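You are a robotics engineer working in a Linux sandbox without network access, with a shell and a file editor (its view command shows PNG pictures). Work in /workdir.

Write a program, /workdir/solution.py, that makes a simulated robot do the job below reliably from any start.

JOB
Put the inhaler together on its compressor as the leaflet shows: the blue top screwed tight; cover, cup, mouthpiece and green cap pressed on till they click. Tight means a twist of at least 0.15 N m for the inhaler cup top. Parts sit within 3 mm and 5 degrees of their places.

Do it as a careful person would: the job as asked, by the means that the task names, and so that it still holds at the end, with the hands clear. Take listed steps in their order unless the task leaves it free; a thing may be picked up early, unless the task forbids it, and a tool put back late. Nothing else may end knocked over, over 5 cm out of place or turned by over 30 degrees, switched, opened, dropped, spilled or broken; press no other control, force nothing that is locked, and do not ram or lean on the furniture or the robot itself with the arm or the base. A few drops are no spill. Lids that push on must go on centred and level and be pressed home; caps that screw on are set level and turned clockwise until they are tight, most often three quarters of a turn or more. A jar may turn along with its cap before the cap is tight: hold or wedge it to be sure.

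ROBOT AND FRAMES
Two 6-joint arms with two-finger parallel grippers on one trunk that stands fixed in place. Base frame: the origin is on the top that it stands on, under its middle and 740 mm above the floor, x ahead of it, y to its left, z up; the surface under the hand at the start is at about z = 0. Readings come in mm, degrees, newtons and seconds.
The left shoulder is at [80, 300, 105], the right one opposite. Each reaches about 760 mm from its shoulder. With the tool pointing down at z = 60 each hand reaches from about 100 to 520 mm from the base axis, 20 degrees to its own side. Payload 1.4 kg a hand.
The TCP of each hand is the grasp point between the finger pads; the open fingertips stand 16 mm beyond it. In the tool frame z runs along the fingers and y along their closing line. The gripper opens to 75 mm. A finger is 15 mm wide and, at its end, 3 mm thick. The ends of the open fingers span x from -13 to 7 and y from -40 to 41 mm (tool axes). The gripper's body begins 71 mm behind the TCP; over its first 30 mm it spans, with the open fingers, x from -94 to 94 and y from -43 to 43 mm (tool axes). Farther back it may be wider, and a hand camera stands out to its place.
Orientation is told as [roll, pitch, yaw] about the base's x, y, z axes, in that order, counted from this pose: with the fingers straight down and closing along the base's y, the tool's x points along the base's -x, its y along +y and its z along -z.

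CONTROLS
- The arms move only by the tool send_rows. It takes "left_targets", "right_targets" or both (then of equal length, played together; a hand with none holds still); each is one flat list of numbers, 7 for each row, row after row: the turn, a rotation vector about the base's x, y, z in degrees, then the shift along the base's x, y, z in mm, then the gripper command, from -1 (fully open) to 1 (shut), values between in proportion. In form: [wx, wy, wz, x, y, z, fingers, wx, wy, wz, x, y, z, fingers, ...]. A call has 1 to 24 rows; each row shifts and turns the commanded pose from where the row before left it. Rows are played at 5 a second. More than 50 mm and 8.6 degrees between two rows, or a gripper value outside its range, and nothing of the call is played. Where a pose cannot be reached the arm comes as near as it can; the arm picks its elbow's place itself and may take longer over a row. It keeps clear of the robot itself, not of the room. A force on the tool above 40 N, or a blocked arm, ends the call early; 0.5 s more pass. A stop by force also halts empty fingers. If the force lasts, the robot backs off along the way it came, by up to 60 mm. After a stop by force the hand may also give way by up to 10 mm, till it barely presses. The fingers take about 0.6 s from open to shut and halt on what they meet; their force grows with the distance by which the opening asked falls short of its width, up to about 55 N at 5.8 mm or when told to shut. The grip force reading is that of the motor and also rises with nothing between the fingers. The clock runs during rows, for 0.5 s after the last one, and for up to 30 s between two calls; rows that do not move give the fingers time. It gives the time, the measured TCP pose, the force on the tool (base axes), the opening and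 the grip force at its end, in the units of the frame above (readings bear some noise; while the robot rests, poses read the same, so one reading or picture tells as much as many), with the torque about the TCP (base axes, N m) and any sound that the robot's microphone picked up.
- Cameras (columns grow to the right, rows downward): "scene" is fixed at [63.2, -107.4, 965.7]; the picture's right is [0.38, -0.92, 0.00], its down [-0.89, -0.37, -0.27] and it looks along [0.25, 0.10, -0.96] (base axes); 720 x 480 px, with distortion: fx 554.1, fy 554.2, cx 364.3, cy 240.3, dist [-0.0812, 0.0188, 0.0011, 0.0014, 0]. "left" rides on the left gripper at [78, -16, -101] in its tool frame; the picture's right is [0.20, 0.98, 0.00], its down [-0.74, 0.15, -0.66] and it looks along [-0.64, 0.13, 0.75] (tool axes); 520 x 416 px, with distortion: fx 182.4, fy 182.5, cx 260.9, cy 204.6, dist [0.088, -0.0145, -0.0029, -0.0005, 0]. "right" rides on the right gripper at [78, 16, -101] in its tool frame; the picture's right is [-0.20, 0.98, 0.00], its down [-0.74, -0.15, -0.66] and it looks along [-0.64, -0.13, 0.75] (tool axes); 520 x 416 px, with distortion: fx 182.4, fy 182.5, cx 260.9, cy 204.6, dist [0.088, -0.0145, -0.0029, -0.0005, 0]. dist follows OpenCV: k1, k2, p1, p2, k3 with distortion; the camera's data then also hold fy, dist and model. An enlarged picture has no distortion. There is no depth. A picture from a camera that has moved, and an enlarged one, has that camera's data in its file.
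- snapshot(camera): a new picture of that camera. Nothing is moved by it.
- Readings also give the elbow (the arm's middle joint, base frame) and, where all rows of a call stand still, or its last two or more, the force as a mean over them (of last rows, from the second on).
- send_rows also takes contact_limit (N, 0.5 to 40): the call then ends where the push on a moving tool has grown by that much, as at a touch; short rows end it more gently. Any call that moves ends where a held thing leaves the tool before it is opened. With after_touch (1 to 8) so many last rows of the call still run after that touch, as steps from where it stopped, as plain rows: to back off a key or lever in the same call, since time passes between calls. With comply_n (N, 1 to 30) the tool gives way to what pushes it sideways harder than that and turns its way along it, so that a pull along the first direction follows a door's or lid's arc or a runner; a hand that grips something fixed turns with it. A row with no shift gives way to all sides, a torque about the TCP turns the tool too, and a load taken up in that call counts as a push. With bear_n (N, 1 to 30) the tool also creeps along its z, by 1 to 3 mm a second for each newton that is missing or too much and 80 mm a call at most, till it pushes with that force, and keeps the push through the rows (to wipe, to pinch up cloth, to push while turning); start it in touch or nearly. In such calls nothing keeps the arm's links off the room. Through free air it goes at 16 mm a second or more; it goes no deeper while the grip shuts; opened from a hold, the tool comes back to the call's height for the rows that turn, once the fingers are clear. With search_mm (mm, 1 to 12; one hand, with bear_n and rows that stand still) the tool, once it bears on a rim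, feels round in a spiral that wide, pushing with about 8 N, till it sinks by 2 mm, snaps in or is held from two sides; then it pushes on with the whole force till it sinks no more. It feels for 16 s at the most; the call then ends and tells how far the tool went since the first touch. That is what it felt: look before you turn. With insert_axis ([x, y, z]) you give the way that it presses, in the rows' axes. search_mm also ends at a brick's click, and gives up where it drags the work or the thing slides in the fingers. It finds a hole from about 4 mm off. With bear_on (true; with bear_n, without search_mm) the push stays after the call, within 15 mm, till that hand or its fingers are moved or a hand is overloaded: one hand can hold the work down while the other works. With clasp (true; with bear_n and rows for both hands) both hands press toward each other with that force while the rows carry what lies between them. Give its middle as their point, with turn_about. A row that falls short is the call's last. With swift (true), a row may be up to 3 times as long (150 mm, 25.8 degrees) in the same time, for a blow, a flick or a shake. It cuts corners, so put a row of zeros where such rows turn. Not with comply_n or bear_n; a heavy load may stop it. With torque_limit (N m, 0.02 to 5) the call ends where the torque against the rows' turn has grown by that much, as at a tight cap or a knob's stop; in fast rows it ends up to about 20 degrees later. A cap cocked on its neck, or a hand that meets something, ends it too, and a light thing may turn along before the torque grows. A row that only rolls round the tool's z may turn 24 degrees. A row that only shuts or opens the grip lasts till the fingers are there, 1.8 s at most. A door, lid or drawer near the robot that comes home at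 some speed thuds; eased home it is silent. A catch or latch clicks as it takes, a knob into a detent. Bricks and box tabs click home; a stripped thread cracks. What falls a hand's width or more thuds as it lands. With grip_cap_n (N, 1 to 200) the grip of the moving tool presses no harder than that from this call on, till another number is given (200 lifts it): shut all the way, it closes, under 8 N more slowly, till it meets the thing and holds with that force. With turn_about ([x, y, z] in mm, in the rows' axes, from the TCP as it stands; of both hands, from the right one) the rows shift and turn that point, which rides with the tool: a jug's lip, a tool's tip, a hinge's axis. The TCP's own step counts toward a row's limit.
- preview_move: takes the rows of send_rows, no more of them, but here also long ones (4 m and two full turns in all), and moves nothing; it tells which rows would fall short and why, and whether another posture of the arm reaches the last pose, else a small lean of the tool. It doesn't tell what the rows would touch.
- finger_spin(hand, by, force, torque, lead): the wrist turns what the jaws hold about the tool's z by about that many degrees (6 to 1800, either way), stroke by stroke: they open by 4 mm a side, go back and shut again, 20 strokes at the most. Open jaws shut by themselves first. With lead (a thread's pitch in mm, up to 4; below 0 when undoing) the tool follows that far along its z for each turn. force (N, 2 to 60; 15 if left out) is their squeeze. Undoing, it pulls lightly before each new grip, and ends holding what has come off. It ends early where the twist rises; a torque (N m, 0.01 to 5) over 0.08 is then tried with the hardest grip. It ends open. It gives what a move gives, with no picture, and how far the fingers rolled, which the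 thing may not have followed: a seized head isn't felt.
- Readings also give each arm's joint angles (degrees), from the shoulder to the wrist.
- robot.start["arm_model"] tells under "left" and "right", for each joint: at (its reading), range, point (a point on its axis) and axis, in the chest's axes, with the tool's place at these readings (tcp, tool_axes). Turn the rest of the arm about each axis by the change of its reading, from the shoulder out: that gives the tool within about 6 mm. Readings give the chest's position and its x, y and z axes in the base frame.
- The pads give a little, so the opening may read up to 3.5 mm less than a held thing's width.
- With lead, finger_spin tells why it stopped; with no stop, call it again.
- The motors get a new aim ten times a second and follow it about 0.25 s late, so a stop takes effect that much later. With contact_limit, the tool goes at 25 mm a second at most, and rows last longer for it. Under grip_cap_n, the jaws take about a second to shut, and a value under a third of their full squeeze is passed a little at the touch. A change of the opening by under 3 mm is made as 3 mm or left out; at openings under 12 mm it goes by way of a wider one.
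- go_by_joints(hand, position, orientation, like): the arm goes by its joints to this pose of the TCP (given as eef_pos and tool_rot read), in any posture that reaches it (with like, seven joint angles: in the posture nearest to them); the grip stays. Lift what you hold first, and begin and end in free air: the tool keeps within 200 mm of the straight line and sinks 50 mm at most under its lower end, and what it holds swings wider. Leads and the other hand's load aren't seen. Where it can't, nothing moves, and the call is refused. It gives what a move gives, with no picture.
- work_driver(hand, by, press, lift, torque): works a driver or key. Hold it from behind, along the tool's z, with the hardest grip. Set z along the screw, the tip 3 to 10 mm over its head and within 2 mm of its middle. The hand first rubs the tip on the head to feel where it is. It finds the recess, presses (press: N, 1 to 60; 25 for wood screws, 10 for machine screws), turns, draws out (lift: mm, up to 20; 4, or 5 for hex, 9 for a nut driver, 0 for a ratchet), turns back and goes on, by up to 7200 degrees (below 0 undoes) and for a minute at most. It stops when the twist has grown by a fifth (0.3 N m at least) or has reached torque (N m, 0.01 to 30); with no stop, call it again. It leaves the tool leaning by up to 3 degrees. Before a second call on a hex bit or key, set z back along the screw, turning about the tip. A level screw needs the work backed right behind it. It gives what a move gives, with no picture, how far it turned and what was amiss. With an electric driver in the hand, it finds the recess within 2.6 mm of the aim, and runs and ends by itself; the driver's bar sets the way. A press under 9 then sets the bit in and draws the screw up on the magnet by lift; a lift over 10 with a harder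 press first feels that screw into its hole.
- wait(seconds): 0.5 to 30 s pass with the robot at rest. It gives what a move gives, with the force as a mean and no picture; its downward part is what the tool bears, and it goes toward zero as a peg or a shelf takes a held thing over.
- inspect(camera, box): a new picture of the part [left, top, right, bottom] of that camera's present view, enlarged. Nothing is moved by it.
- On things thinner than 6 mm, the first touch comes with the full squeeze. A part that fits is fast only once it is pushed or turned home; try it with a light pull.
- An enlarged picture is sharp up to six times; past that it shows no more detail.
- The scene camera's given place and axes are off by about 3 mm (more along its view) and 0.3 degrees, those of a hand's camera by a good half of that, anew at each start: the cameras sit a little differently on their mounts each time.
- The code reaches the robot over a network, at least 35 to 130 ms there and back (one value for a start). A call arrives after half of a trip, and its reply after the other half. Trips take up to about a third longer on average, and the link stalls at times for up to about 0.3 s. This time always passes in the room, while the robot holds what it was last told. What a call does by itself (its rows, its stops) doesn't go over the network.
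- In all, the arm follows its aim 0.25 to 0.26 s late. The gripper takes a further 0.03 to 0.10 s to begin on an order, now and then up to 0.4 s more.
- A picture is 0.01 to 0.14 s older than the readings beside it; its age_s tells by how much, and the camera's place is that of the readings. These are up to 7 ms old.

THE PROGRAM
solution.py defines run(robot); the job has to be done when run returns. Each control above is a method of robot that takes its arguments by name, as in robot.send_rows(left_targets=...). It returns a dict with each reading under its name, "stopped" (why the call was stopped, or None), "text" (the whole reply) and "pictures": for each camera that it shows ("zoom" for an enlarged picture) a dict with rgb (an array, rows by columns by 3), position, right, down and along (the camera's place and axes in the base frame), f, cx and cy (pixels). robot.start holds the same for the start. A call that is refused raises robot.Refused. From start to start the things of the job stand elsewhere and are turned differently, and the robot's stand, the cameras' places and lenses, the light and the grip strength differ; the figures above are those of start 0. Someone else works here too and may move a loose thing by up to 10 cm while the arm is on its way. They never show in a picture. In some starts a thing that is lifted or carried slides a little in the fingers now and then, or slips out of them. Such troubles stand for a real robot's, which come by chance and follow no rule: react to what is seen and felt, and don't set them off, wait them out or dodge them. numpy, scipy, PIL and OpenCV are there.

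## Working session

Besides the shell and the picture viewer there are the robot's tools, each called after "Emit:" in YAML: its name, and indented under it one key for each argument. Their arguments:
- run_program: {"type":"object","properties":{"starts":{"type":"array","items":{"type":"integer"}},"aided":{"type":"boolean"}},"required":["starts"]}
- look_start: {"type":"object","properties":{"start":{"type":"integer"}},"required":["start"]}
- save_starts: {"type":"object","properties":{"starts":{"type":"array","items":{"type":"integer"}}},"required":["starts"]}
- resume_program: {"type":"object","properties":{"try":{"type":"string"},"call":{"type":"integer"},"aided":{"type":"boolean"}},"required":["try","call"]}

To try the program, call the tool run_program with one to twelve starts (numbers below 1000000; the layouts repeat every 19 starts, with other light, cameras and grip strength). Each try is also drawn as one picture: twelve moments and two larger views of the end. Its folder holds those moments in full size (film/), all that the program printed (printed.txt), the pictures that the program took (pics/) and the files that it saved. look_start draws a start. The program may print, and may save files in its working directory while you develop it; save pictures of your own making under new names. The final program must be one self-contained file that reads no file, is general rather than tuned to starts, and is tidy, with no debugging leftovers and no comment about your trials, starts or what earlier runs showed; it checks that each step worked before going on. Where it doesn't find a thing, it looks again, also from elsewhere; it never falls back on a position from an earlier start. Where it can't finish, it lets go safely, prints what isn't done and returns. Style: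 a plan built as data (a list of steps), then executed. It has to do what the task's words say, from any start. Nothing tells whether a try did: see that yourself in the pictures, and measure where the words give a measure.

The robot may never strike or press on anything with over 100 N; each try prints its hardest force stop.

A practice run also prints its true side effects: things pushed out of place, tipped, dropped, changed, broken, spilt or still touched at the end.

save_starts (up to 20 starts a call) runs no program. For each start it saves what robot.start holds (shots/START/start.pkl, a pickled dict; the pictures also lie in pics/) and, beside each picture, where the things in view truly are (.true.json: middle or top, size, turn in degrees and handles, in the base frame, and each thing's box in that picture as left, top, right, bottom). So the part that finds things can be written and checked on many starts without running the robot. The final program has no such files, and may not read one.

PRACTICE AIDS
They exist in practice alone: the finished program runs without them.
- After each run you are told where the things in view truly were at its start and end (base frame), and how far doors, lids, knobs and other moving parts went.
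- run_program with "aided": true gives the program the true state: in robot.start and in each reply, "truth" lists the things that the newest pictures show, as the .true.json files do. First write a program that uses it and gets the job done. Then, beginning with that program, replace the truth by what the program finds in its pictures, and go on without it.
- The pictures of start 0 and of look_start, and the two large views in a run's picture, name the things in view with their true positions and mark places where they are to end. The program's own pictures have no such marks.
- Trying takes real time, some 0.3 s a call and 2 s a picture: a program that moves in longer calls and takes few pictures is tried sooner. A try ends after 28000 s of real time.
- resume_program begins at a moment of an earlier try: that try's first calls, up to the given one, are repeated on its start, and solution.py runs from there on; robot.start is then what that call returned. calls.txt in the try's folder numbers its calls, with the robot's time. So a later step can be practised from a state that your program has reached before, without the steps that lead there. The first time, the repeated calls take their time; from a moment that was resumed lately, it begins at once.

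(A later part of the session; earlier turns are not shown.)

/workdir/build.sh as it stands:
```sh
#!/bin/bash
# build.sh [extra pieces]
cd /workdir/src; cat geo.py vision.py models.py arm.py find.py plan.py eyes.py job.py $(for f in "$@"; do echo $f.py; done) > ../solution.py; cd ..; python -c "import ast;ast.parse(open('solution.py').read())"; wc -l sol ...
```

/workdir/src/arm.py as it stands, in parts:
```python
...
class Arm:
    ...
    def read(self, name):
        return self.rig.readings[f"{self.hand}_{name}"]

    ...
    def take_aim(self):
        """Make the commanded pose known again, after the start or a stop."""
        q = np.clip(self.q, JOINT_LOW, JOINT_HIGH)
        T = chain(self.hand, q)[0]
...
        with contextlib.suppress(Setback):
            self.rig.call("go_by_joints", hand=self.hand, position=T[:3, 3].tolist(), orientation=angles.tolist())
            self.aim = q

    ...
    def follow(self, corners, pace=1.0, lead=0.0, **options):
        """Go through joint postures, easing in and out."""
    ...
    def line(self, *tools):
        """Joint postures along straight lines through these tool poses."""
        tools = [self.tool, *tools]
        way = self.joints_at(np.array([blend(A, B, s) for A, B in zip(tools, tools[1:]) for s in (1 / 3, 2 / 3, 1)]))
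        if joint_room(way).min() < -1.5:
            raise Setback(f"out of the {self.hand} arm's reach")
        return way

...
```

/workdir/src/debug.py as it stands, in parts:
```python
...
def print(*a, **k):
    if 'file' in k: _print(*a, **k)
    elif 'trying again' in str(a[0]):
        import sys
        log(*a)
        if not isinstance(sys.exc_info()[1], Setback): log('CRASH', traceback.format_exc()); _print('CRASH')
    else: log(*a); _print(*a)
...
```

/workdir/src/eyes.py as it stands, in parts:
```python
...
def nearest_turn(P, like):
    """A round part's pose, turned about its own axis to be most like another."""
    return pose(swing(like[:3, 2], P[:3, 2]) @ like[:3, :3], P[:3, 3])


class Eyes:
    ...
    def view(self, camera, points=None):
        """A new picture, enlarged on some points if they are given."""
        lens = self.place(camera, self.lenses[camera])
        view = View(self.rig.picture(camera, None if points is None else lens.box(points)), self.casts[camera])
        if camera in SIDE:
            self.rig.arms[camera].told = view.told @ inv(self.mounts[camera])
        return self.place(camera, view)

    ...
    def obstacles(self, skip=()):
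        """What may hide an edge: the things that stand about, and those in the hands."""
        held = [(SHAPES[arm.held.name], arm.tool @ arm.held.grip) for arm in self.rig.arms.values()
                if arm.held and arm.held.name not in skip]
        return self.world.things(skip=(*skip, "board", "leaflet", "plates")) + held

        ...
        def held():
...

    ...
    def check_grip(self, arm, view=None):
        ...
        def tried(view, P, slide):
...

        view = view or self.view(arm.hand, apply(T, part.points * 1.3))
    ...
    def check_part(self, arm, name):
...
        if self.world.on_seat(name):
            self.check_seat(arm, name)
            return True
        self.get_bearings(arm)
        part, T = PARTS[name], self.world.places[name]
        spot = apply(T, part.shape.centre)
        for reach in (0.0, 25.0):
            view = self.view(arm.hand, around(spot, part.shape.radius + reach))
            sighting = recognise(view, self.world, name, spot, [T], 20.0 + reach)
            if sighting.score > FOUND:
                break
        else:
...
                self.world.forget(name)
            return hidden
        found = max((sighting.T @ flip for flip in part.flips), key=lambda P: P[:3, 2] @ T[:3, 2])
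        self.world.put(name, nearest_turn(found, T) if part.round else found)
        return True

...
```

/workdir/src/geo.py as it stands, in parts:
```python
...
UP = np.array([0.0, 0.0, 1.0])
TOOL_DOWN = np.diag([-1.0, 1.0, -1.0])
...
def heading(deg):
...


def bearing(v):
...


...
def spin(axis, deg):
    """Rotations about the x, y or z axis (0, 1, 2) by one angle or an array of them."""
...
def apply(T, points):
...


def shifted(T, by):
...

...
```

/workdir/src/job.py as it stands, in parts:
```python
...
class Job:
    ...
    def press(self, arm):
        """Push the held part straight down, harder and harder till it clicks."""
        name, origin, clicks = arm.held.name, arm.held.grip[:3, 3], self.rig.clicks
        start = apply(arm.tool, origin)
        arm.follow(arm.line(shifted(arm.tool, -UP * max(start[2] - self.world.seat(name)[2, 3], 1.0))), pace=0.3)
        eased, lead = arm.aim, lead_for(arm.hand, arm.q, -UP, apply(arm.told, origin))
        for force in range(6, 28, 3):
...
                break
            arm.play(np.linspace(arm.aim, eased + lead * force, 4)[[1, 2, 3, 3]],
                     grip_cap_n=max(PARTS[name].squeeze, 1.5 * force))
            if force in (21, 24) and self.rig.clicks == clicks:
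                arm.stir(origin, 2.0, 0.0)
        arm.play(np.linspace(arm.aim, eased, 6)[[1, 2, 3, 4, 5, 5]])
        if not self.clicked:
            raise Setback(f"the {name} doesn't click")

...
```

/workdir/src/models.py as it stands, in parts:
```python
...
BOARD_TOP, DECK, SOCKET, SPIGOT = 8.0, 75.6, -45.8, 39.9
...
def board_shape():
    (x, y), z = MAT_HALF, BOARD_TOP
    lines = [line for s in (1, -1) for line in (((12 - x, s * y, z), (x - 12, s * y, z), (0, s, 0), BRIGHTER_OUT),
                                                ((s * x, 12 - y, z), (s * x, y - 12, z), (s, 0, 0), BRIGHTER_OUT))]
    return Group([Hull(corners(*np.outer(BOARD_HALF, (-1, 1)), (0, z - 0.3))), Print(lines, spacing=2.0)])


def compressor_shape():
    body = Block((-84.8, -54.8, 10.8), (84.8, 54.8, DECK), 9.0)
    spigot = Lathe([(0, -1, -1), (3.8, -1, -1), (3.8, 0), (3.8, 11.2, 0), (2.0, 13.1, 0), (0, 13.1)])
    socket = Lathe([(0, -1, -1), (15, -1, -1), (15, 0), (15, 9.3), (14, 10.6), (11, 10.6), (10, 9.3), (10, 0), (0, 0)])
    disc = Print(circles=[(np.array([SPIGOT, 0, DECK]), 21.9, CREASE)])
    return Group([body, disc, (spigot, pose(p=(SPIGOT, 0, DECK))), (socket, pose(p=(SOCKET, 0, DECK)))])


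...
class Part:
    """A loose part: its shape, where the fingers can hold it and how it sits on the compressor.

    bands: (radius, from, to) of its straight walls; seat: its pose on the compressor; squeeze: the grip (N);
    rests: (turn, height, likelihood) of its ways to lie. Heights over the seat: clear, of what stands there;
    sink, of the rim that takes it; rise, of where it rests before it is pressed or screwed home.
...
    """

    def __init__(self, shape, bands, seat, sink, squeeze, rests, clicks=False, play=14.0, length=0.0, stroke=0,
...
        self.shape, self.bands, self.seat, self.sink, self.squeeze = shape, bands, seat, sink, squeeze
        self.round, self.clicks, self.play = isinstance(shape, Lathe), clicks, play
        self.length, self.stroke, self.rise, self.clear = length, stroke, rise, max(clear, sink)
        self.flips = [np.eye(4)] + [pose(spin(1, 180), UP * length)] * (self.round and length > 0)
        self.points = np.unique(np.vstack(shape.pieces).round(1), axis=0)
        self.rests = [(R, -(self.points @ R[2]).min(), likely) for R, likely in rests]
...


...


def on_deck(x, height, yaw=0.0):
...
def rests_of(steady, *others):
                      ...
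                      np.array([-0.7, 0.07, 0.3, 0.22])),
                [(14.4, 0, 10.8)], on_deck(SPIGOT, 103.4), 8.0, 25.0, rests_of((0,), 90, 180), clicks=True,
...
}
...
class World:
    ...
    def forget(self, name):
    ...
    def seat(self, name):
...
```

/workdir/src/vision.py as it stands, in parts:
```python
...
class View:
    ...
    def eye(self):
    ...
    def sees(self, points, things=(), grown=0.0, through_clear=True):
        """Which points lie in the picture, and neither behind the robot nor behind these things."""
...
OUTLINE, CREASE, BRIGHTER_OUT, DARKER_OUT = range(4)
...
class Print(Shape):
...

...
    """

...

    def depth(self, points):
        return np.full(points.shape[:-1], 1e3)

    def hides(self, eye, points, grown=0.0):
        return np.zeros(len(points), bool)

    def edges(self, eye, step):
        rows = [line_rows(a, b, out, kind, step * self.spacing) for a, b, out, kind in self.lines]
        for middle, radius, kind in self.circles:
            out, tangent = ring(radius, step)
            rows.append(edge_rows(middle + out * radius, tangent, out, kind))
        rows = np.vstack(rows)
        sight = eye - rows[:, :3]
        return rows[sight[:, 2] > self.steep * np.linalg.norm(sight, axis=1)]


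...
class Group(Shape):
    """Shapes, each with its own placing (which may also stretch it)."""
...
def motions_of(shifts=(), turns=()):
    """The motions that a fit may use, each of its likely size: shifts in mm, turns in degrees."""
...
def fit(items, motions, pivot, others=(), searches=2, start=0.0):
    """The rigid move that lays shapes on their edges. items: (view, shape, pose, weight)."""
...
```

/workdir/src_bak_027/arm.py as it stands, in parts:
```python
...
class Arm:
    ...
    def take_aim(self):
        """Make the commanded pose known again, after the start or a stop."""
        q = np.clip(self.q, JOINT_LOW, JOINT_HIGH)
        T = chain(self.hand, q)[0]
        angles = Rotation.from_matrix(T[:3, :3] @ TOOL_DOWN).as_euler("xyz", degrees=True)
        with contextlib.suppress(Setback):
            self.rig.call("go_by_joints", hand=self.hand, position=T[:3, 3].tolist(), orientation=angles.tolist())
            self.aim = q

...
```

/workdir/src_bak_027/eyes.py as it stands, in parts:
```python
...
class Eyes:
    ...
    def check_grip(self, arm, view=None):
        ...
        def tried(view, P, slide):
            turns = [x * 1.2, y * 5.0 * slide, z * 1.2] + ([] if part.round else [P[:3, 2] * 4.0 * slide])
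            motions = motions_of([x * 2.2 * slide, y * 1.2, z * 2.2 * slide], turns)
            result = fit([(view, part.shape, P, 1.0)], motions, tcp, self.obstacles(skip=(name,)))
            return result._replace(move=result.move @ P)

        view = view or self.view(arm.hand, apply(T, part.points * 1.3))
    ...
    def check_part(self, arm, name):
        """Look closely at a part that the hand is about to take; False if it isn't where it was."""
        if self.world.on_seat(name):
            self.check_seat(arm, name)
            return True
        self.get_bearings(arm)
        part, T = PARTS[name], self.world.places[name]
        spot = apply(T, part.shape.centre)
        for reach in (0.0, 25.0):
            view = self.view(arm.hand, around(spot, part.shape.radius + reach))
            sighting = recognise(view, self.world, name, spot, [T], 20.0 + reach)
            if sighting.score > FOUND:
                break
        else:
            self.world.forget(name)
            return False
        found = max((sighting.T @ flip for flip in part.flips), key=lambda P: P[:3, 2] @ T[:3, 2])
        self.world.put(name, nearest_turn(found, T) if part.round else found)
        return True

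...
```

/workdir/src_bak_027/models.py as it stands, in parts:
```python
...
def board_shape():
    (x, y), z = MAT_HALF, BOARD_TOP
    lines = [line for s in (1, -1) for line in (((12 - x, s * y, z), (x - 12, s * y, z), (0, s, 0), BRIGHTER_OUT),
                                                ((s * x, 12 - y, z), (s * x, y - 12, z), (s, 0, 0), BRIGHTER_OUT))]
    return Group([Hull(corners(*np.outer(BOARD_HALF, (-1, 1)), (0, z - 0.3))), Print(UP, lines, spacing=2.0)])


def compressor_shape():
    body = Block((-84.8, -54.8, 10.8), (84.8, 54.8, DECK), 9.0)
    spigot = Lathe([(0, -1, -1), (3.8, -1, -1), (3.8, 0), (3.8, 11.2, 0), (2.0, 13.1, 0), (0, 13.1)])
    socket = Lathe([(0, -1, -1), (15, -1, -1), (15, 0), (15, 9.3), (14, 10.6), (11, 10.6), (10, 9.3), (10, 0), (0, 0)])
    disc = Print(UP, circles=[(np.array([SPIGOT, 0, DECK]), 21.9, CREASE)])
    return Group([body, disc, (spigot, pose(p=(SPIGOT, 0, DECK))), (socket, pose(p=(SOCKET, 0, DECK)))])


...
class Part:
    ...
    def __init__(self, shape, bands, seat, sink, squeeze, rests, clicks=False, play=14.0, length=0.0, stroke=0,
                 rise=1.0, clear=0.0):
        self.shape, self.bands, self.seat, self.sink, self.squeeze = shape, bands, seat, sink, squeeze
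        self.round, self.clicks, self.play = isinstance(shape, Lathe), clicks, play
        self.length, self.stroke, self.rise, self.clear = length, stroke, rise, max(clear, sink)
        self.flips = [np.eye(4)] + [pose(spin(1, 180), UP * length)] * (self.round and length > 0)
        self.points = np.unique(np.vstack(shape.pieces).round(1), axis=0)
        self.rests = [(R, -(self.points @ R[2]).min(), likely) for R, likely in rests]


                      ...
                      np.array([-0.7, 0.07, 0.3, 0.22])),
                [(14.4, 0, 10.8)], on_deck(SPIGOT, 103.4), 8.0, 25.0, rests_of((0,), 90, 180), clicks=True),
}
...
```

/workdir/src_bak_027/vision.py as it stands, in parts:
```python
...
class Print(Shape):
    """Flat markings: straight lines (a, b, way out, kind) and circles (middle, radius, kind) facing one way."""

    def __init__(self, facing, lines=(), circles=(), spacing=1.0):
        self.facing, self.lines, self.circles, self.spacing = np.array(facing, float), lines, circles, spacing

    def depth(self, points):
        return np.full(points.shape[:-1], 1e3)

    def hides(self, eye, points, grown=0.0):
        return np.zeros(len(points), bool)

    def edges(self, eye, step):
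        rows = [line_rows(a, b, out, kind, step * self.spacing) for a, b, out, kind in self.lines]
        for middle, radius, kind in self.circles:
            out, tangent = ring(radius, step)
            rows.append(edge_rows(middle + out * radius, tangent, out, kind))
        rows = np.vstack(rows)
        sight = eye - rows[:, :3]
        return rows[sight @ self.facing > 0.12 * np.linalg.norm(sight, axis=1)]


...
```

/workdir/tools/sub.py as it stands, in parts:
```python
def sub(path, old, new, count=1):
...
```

```bash
cd /workdir; ls -d src_bak_027; diff -rq src src_bak_027; cat tools/sub.py; cat > /tmp/e.py <<'E'
exec(open('/workdir/tools/sub.py').read())
sub('src/vision.py','''    """Flat markings: straight lines (a, b, way out, kind) and circles (middle, radius, kind) facing one way."""

    def __init__(self, facing, lines=(), circles=(), spacing=1.0):
        self.facing, self.lines, self.circles, self.spacing = np.array(facing, float), lines, circles, spacing
''','''    """Level markings: straight lines (a, b, way out, kind) and circles (middle, radius, kind).

    They count where the sine of the angle at which the eye looks down on them is at least steep.
    """

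    def __init__(self, lines=(), circles=(), spacing=1.0, steep=0.12):
        self.lines, self.circles, self.spacing, self.steep = lines, circles, spacing, steep
''')
sub('src/vision.py','''rows[sight @ self.facing > 0.12 * np.linalg.norm(sight, axis=1)]''','''rows[sight[:, 2] > self.steep * np.linalg.norm(sight, axis=1)]''')
sub('src/models.py','Print(UP, lines, spacing=2.0)','Print(lines, spacing=2.0)')
sub('src/models.py','Print(UP, circles=','Print(circles=')
sub('src/models.py','''    sink, of the rim that takes it; rise, of where it rests before it is pressed or screwed home.
    """
''','''    sink, of the rim that takes it; rise, of where it rests before it is pressed or screwed home.
    holes: (radius, height) of a ring of ten holes; looks holds the shape with that ring at a few turns.
    """
''')
sub('src/models.py','''                 rise=1.0, clear=0.0):''','''                 rise=1.0, clear=0.0, holes=None):''')
sub('src/models.py','''        self.rests = [(R, -(self.points @ R[2]).min(), likely) for R, likely in rests]
''','''        self.rests = [(R, -(self.points @ R[2]).min(), likely) for R, likely in rests]
        self.looks = [Group([shape, ring_of_holes(*holes, a)], shape.colour) for a in (0, 12, 24)] if holes else [shape]


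def ring_of_holes(radius, height, first):
    middles = [heading(a) * radius + UP * height for a in range(first, 360, 36)]
    return Print(circles=[(middle, 1.1, BRIGHTER_OUT) for middle in middles], steep=0.33)
''')
sub('src/models.py','''on_deck(SPIGOT, 103.4), 8.0, 25.0, rests_of((0,), 90, 180), clicks=True),''','''on_deck(SPIGOT, 103.4), 8.0, 25.0, rests_of((0,), 90, 180), clicks=True,
                holes=(7.37, 13.2)),''')
sub('src/eyes.py','''            turns = [x * 1.2, y * 5.0 * slide, z * 1.2] + ([] if part.round else [P[:3, 2] * 4.0 * slide])
            motions = motions_of([x * 2.2 * slide, y * 1.2, z * 2.2 * slide], turns)
            result = fit([(view, part.shape, P, 1.0)], motions, tcp, self.obstacles(skip=(name,)))
            return result._replace(move=result.move @ P)
''','''            spins = [] if isinstance(part.looks[0], Lathe) else [P[:3, 2] * 4.0 * slide]
            motions = motions_of([x * 2.2 * slide, y * 1.2, z * 2.2 * slide], [x * 1.2, y * 5.0 * slide, z * 1.2, *spins])
            result = max((fit([(view, look, P, 1.0)], motions, tcp, self.obstacles(skip=(name,))) for look in part.looks),
                         key=lambda result: result.support)
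            return result._replace(move=nearest_turn(result.move @ P, P) if part.round else result.move @ P)
''')
sub('src/eyes.py','''        """Look closely at a part that the hand is about to take; False if it isn't where it was."""''','''        """Look closely at a part that the hand is about to take; False if it should be in sight and isn't."""''')
sub('src/eyes.py','''        else:
            self.world.forget(name)
            return False
''','''        else:
            hidden = view.sees(apply(T, part.points), self.obstacles(skip=(name, "compressor"))).mean() < 0.3
            if not hidden:
                self.world.forget(name)
            return hidden
''')
sub('src/job.py','''        for force in range(6, 28, 3):
            if self.rig.clicks > clicks or math.hypot(*(apply(arm.tool, origin) - start)[:2]) > 15:
                break
''','''        for force in range(6, 28, 3):
            gone = apply(arm.tool, origin) - start
            if gone[2] < -7 - force / 2 and not self.clicked:  # nothing bears it, so it is beside its seat
                arm.held = arm.held._replace(seated=False, unseen=True)
            if self.rig.clicks > clicks or math.hypot(*gone[:2]) > 15 or not arm.held.seated:
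                break
''')
sub('src/arm.py','''        angles = Rotation.from_matrix(T[:3, :3] @ TOOL_DOWN).as_euler("xyz", degrees=True)
''','''        R = T[:3, :3] @ TOOL_DOWN
        angles = np.degrees(np.arctan2([R[2, 1], -R[2, 0], R[1, 0]], [R[2, 2], math.hypot(R[2, 1], R[2, 2]), R[0, 0]]))
''')
E
python /tmp/e.py; cat src/geo.py
```

```text
src_bak_027
def sub(path, old, new, count=1):
    s = open(path).read()
    assert s.count(old) >= 1, (path, old[:60])
    assert count != 1 or s.count(old) == 1, (path, old[:60], s.count(old))
    open(path, 'w').write(s.replace(old, new))
import contextlib
import functools
import itertools
import math
from collections import Counter, namedtuple

import cv2
import numpy as np
from scipy.sparse.csgraph import dijkstra
from scipy.spatial import ConvexHull
from scipy.spatial.transform import Rotation

UP = np.array([0.0, 0.0, 1.0])
TOOL_DOWN = np.diag([-1.0, 1.0, -1.0])
SIDE = {"left": 1.0, "right": -1.0}
OTHER = {"left": "right", "right": "left"}


# ---------------------------------------------------------------- geometry

def unit(v):
    v = np.asarray(v, float)
    return v / max(np.linalg.norm(v), 1e-12)


def turn(rotvec_deg):
    return cv2.Rodrigues(np.radians(np.asarray(rotvec_deg, float)))[0]


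def turn_of(R):
    return np.degrees(Rotation.from_matrix(R).as_rotvec())


def angle(a, b):
    return math.degrees(math.atan2(np.linalg.norm(np.cross(a, b)), np.dot(a, b)))


def swing(a, b):
    """The least rotation that takes direction a to direction b."""
    return turn(unit(np.cross(a, b)) * angle(a, b))


def heading(deg):
    return np.array([math.cos(math.radians(deg)), math.sin(math.radians(deg)), 0.0])


def bearing(v):
    return math.degrees(math.atan2(v[1], v[0]))


def wrap(deg):
    return (deg + 180.0) % 360.0 - 180.0


def spin(axis, deg):
    """Rotations about the x, y or z axis (0, 1, 2) by one angle or an array of them."""
    a = np.radians(deg)
    i, j = (axis + 1) % 3, (axis + 2) % 3
    R = np.zeros(np.shape(a) + (3, 3))
    R[..., axis, axis] = 1.0
    R[..., i, i] = R[..., j, j] = np.cos(a)
    R[..., j, i], R[..., i, j] = np.sin(a), -np.sin(a)
    return R


def pose(R=np.eye(3), p=(0, 0, 0)):
    T = np.zeros(np.broadcast_shapes(np.shape(R)[:-2], np.shape(p)[:-1]) + (4, 4))
    T[..., :3, :3], T[..., :3, 3], T[..., 3, 3] = R, p, 1.0
    return T


def inv(T):
    return pose(T[:3, :3].T, -T[:3, :3].T @ T[:3, 3])


def apply(T, points):
    return np.asarray(points, float) @ T[:3, :3].T + T[:3, 3]


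def shifted(T, by):
    return pose(T[..., :3, :3], T[..., :3, 3] + by)


def turned(T, rotvec_deg, about):
    R = turn(rotvec_deg)
    return pose(R @ T[:3, :3], about + R @ (T[:3, 3] - about))


def backed(T, by):
    """The tool drawn back along its fingers."""
    return shifted(T, -by * T[..., :3, 2])


def gap(A, B):
    """Distance (mm) and angle (degrees) between two poses."""
    return np.linalg.norm(A[:3, 3] - B[:3, 3]), np.linalg.norm(turn_of(A[:3, :3] @ B[:3, :3].T))


def blend(A, B, s):
    return pose(turn(turn_of(B[:3, :3] @ A[:3, :3].T) * s) @ A[:3, :3], A[:3, 3] + (B[:3, 3] - A[:3, 3]) * s)


def axes(z, x_hint):
    z = unit(z)
    x = unit(np.asarray(x_hint, float) - np.dot(x_hint, z) * z)
    return np.column_stack([x, np.cross(z, x), z])


def tool_axes(yaw, lean=0.0):
    """Fingers down with the camera behind them, seen along yaw; then leaning forward by lean."""
    return spin(2, yaw) @ spin(1, np.negative(lean)) @ TOOL_DOWN


def off_segment(points, a, b):
    """Distance of points from the straight piece between a and b."""
    d, span = points - a, b - a
    s = np.clip(np.sum(d * span, -1) / np.sum(span * span, -1), 0, 1)
    return np.linalg.norm(d - s[..., None] * span, axis=-1)


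# ---------------------------------------------------------------- arm kinematics

FOOT = {hand: np.array([60.0, 300.0 * s, 105.0]) for hand, s in SIDE.items()}
UPPER_ARM, FOREARM, WRIST_LINK = 264.0, math.hypot(245.0, 60.0), 74.0
FOREARM_RISE = math.degrees(math.atan2(60.0, 245.0))
WRIST_IN_TOOL = np.array([-44.0, 0.0, -166.2])
JOINT_LOW = np.array([-148.0, -88.0, 25.0, -88.0, 15.0, -118.0])
JOINT_HIGH = np.array([148.0, 118.0, 175.0, 88.0, 165.0, 118.0])
STIFFNESS = np.radians([80.0, 80.0, 80.0, 10.0, 10.0, 10.0])  # N m per degree


def chain(hand, q):
    """Tool pose, joint points and joint axes for six joint angles, or for an array of such."""
    s = SIDE[hand]
    q = np.moveaxis(np.asarray(q, float), -1, 0)
    plane = spin(2, -s * q[0])
    shoulder = FOOT[hand] + 20.0 * plane[..., 0]
    elbow = shoulder + UPPER_ARM * (plane @ spin(1, q[1]))[..., 2]
    knuckle = elbow + FOREARM * (plane @ spin(1, q[1] + q[2] - FOREARM_RISE))[..., 2]
    link = plane @ spin(1, q[1] + q[2] + q[3] - 180.0)
    wrist = knuckle - WRIST_LINK * link[..., 2]
    R = link @ spin(0, s * (q[4] - 90.0)) @ spin(2, s * q[5]) @ TOOL_DOWN
    across = plane[..., 1]
    points = np.stack([shoulder - 20.0 * plane[..., 0], shoulder, elbow, knuckle, wrist, wrist], -2)
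    joint_axes = np.stack([-s * plane[..., 2], across, across, across, s * link[..., 0], -s * R[..., 2]], -2)
    return pose(R, wrist - R @ WRIST_IN_TOOL), points, joint_axes


def joints_for(hand, T):
    """Joint angles for tool poses, with the elbow up. A pose that is too far gives a stretched arm."""
    s = SIDE[hand]
    R = T[..., :3, :3]
    w = T[..., :3, 3] + R @ WRIST_IN_TOOL - FOOT[hand]
    yaw = np.arctan2(w[..., 1], w[..., 0])
    R = spin(2, -np.degrees(yaw)) @ R
    lean = np.arctan2(R[..., 0, 2], -R[..., 2, 2])
    side = np.arcsin(np.clip(R[..., 1, 2], -1, 1))
    r = np.hypot(w[..., 0], w[..., 1]) - 20.0 - WRIST_LINK * np.sin(lean)
    h = w[..., 2] + WRIST_LINK * np.cos(lean)
    d = np.clip(np.hypot(r, h), 20.0, UPPER_ARM + FOREARM - 1e-6)
    q2 = np.arctan2(r, h) - np.arccos((UPPER_ARM ** 2 + d * d - FOREARM ** 2) / (2 * UPPER_ARM * d))
    q3 = math.radians(FOREARM_RISE) + np.arccos((d * d - UPPER_ARM ** 2 - FOREARM ** 2) / (2 * UPPER_ARM * FOREARM))
    ahead = np.cos(lean)[..., None] * R[..., 0, :] + np.sin(lean)[..., None] * R[..., 2, :]
    q6 = np.arctan2(-ahead[..., 1], -ahead[..., 0])
    return np.degrees(np.stack([-s * yaw, q2, q3, math.pi - lean - q2 - q3, math.pi / 2 + s * side, s * q6], -1))


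def joint_room(q):
    """Degrees left to the nearest joint limit; below zero where q is out of reach."""
    return np.minimum(q - JOINT_LOW, JOINT_HIGH - q).min(-1)


def joint_rates(hand, q, point=None):
    """For each joint: how a point on the tool shifts (mm) and the tool turns (degrees) per degree."""
    T, points, joint_axes = chain(hand, q)
    point = T[..., :3, 3] if point is None else point
    return np.concatenate([np.radians(np.cross(joint_axes, point[..., None, :] - points)), joint_axes], -1)


def lead_for(hand, q, force, point=None):
    """By how much the soft joints must be aimed past q to push with a force (N) at a point of the tool."""
    return np.degrees(joint_rates(hand, q, point)[..., :3]) @ force / 1000.0 / STIFFNESS
```

```bash
cd /workdir; cat > /tmp/e.py <<'E'
exec(open('/workdir/tools/sub.py').read())
sub('src/arm.py','''        R = T[:3, :3] @ TOOL_DOWN
        angles = np.degrees(np.arctan2([R[2, 1], -R[2, 0], R[1, 0]], [R[2, 2], math.hypot(R[2, 1], R[2, 2]), R[0, 0]]))
''','''        angles = angles_of(T[:3, :3] @ TOOL_DOWN)
''')
sub('src/arm.py','orientation=angles.tolist()','orientation=angles')
sub('src/geo.py','''def pose(R=np.eye(3)''','''def angles_of(R):
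    """Roll, pitch and yaw of a rotation."""
    roll = bearing((R[2, 2], R[2, 1]))
    R = R @ spin(0, -roll)
    return [roll, bearing((R[2, 2], -R[2, 0])), bearing((R[1, 1], -R[0, 1]))]


def pose(R=np.eye(3)''')
sub('src/job.py','''        start = apply(arm.tool, origin)
        arm.follow(arm.line(shifted(arm.tool, -UP * max(start[2] - self.world.seat(name)[2, 3], 1.0))), pace=0.3)
''','''        start, home = apply(arm.tool, origin), self.world.seat(name)[2, 3]
        arm.follow(arm.line(shifted(arm.tool, -UP * max(start[2] - home, 1.0))), pace=0.3)
''')
sub('src/job.py','''            gone = apply(arm.tool, origin) - start
            if gone[2] < -7 - force / 2 and not self.clicked:  # nothing bears it, so it is beside its seat
                arm.held = arm.held._replace(seated=False, unseen=True)
            if self.rig.clicks > clicks or math.hypot(*gone[:2]) > 15 or not arm.held.seated:
''','''            now = apply(arm.tool, origin)
            if now[2] < home - 7 - force / 2 and not self.clicked:  # nothing bears it, so it is beside its seat
                arm.held = arm.held._replace(seated=False, unseen=True)
            if self.rig.clicks > clicks or math.dist(now[:2], start[:2]) > 15 or not arm.held.seated:
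''')
E
python /tmp/e.py; python - <<'E'
exec(open('/workdir/tools/off.py').read())
w=0
for R in list(Rotation.random(500,random_state=1).as_matrix())+[Rotation.from_euler('xyz',[a,p,b],degrees=True).as_matrix() for a in (0,33,-120) for p in (90,-90) for b in (0,70)]:
    w=max(w,np.abs(Rotation.from_euler('xyz',angles_of(R),degrees=True).as_matrix()-R).max())
print(w, type(angles_of(R)[0]))
E
grep -B14 -A12 "SETBACK the compressor" runs/027_start67/log.txt | cut -c1-170;  grep -B10 -A6 "SETBACK the compressor" runs/027_start73/log.txt | cut -c1-170
```

```text
7.771561172376096e-16 <class 'float'>
[ 779.5]  recognise mouthpiece 0.82 [ 381.1 -172.4   21.6] tilt 90 dir 20 1.3s ov130 mouthpiece true [375.0, -160.0, 21.0] yaw 106.0 tilt 90 z [2.0, 39.0]
[ 789.9]   atpick [-0.  -0.2  1.6] F [-2.4  6.1 -0.8]
[ 794.4]   grip mouthpiece sup 0.60/0.61/0.61 n 212 [0.6 3.1 4. ] [-2.5  0.4 -2.3] op 27.3 21.7 ov131
[ 794.4] plan mouthpiece left via [426.2 173.8  22.4] tilt 90 w 28.9 alpha 100 h 2 q [ 65  47  60  49  98 -90] [ 30  38  76  67 108 -10] 10.9s
[ 811.6]   wide l ok sup 0.95 n 29 [-0.8  3.5  1.1] [ 0.8  0.2 -0.4] err [ 0.2  0.4  0.7  2.   0.7 -4.1  9.8 -0.3  0.8] ov132
[ 811.6]   grip mouthpiece sup 0.67/0.67/0.67 n 219 [-1.7 -0.9 -0.3] [0.  0.1 0.2] op 27.3 22.0 ov133
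[ 818.1] plan mouthpiece left final w 22.0 alpha 50 h 54 q [  3   2 129  18  57 -26] [  65   13   96   49  136 -112] 14.9s
[ 830.6]   wide l ok sup 0.61 n 191 [-1.6 -0.2 -1.6] [0.1 0.8 0.7] err [ 0.1  0.5  0.6  1.7  0.3 -4.9  9.1  0.4  1. ] ov134
[ 830.6]  recognise mouthpiece 0.74 [410.6 188.3  21.7] tilt 90 dir 134 2.8s ov135 mouthpiece true [396.0, 171.0, 20.0] yaw -136.0 tilt 90 z [2.0, 38.0]
[ 834.7]   atpick [-0.3  0.6 -1.9] F [1.2 1.7 2.3]
[ 839.2]   grip mouthpiece sup 0.36/0.36/0.36 n 184 [-0.4  1.4 -0.1] [-0.7 -3.1  0.9] op 20.8 20.3 ov136
[ 850.5]   wide l ok sup 0.82 n 115 [ 1.5 -2.5 -3. ] [-0.8  0.4 -0.5] err [ 0.1  0.5  0.1  2.6  1.  -4.8  7.4 -0.1  0.5] ov137
[ 850.5]   grip mouthpiece sup 0.52/0.50/0.52 n 208 [ 1.1 -2.8  1.7] [3.4 3.6 2.3] op 20.8 20.7 
[ 850.5]   close l FAIL sup 0.25 n 75 [ 0.7  0.1 -0.1] [-0.1  0.1 -0. ] err [ 0.1  0.5  0.1  2.6  1.  -4.8  7.4 -0.1  0.5] ov138 ov139
[ 850.5] SETBACK the compressor isn't where it was
[ 850.5] mouthpiece: the compressor isn't where it was; trying again
[ 872.5] compressor [349.   27.8   0. ] -58.3 ov140 compressor true [349.0, 22.0, 49.0] yaw -58.0 tilt 0 z [8.0, 89.0]
[ 872.5] plan mouthpiece left final w 22.0 alpha 50 h 55 q [-60 -15 110  74  90   0] [ 23  21  84  64  40 111] 9.0s
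[ 892.2]   wide l ok sup 0.95 n 110 [-2.2 -1.6 -1.4] [ 0.4  0.8 -0.2] err [-0.2  0.4 -0.1  2.3  1.  -5.1  6.6  0.3 -0.1] ov141
[ 892.2]   grip mouthpiece sup 0.51/0.50/0.51 n 254 [-0.3 -0.2  0.3] [ 0.3 -0.2  0.2] op 20.8 23.1 
[ 892.2]   close l ok sup 0.74 n 39 [ 0.1 -0.5 -0.4] [0.  0.2 0. ] err [-0.3  0.4 -0.1  2.3  1.  -5.2  6.3  0.5 -0.3] ov142 ov143
[ 892.2]   above l ok sup 0.53 n 99 [-0.9 -0.3  0.5] [ 0.2  0.  -0. ] err [-0.3  0.4 -0.1  2.3  1.  -5.2  6.   0.4 -0.7] ov144
[ 892.2] seat mouthpiece miss [ 8.1  0.5 28.8] tilt 2.4 yaw 120.3 ERR -0.4 0.4 -0.6 truetilt 2 trueyaw 120.0
[ 898.6]   trim [ 0.3  0.3 -0.8] F [-0.9  0.6 -1.6]
[ 898.6]   wide l ok sup 0.96 n 107 [-0.2  0.1 -0.1] [ 0.   0.  -0.1] err [-0.3  0.3 -0.1  2.3  1.  -5.2  5.9  0.3 -0.9] ov145
[ 898.6]   grip mouthpiece sup 0.54/0.54/0.54 n 253 [-0.1 -0.   0. ] [ 0.  -0.   0.1] op 20.8 22.9 
[ 898.6]   close l ok sup 0.80 n 46 [-0.3 -0.4 -0.4] [-0.   0.2 -0. ] err [-0.3  0.3 -0.1  2.3  1.1 -5.2  5.9  0.4 -0.9] ov146 ov147
[ 792.1] seat mouthpiece miss [-1.1 -0.2 19.7] tilt 0.2 yaw 150.0 ERR -0.3 0.7 0.6 truetilt 1 trueyaw 147.0
[ 805.5]   trim [-0.3  0.  -0.5] F [-1.2 -0.2 -1. ]
[ 805.5]   wide l ok sup 0.60 n 59 [-0.4 -0.4  0.2] [-0.3  0.   0.1] err [-0.2  0.7  0.1  4.8  1.1 -1.6 20.3  2.7  1.3] ov141
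[ 805.5]   grip mouthpiece sup 0.61/0.59/0.61 n 151 [ 0.  0. -0.] [0.4 0.3 0.2] op 20.7 20.6 
[ 805.5]   close l ok sup 0.44 n 119 [-0.3 -0.1  0.1] [0.1 0.1 0. ] err [-0.2  0.7  0.1  4.7  1.1 -1.6 20.2  2.7  1.3] ov142 ov143
[ 805.5] seat mouthpiece miss [-2.  -0.4 20.5] tilt 0.5 yaw 149.4 ERR 0.3 0.8 0.4 truetilt 1 trueyaw 147.0
[ 807.8]   trim [-0.1  0.  -1.2] F [ 2.1 -0.6 -0.3]
[ 807.8]   wide l ok sup 0.60 n 61 [-1.6 -0.4  0.6] [-0.2  0.1  0. ] err [-0.2  0.7  0.1  4.8  1.1 -1.6 20.4  2.7  1.4] ov144
[ 807.8]   grip mouthpiece sup 0.59/0.59/0.59 n 154 [ 0.  -0.  -0.1] [ 0.2 -0.4 -0.1] op 20.7 21.2 
[ 807.8]   close l FAIL sup 0.22 n 121 [-0.8 -0.7  0.2] [0.1 0.2 0. ] err [-0.2  0.7  0.1  4.8  1.1 -1.6 20.4  2.7  1.4] ov145 ov146
[ 807.8] SETBACK the compressor isn't where it was
[ 807.8] mouthpiece: the compressor isn't where it was; trying again
[ 827.4] compressor [ 332.2 -105.4    0. ] -90.4 ov147 compressor true [325.0, -111.0, 49.0] yaw -90.0 tilt 0 z [8.0, 89.0]
[ 827.4] plan mouthpiece left final w 22.0 alpha 69 h 53 q [-80 -14 111  74  90   0] [ 61   6 108  -9  90   2] 15.2s
[ 851.5]   wide l ok sup 0.47 n 38 [ 1.4  0.1 -0.7] [ 0.4 -0.4 -0.1] err [-0.1  0.6  0.1  4.7  1.1 -1.1 20.3  3.3  1.4] ov148
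[ 851.5]   grip mouthpiece sup 0.52/0.53/0.53 n 147 [-0.3 -0.1  0.7] [ 1.  -0.1  0.2] op 20.5 22.1 
[ 851.5]   close l ok sup 0.42 n 109 [ 0.7 -0.4  0.1] [0.1 0.3 0.2] err [-0.   0.6  0.2  4.4  1.1 -1.3 19.9  4.2  0.7] ov149 ov150
```

```bash
cd /workdir; ./build.sh debug; cat tools/mockall.sh; time tools/mockall.sh 0 7 6 "12 0.03 1" 2>&1 | tail -20
```

```text
2428 solution.py
#!/bin/bash
cd /workdir; export OMP_NUM_THREADS=1 OPENBLAS_NUM_THREADS=1
printf '%s\n' "$@" | xargs -P2 -I{} sh -c 'python tools/fake.py {} 2>&1 | tail -2 | tr "\n" " "; echo " setbacks $(grep -c SETBACK /tmp/fake$(echo {} | cut -d" " -f1)/log.txt) via $(grep -c " via " /tmp/fake$(echo {} | cut -d" " -f1)/log.txt)"'
The inhaler is put together. layout 0: 433 s, 208 calls, real 38 s  setbacks 1 via 2
The inhaler is put together. layout 7: 529 s, 236 calls, real 45 s  setbacks 1 via 3
The inhaler is put together. layout 6: 503 s, 228 calls, real 38 s  setbacks 1 via 2
The inhaler is put together. layout 12: 492 s, 222 calls, real 38 s  setbacks 3 via 1
real	1m24.071s
user	2m34.769s
sys	0m4.749s
```

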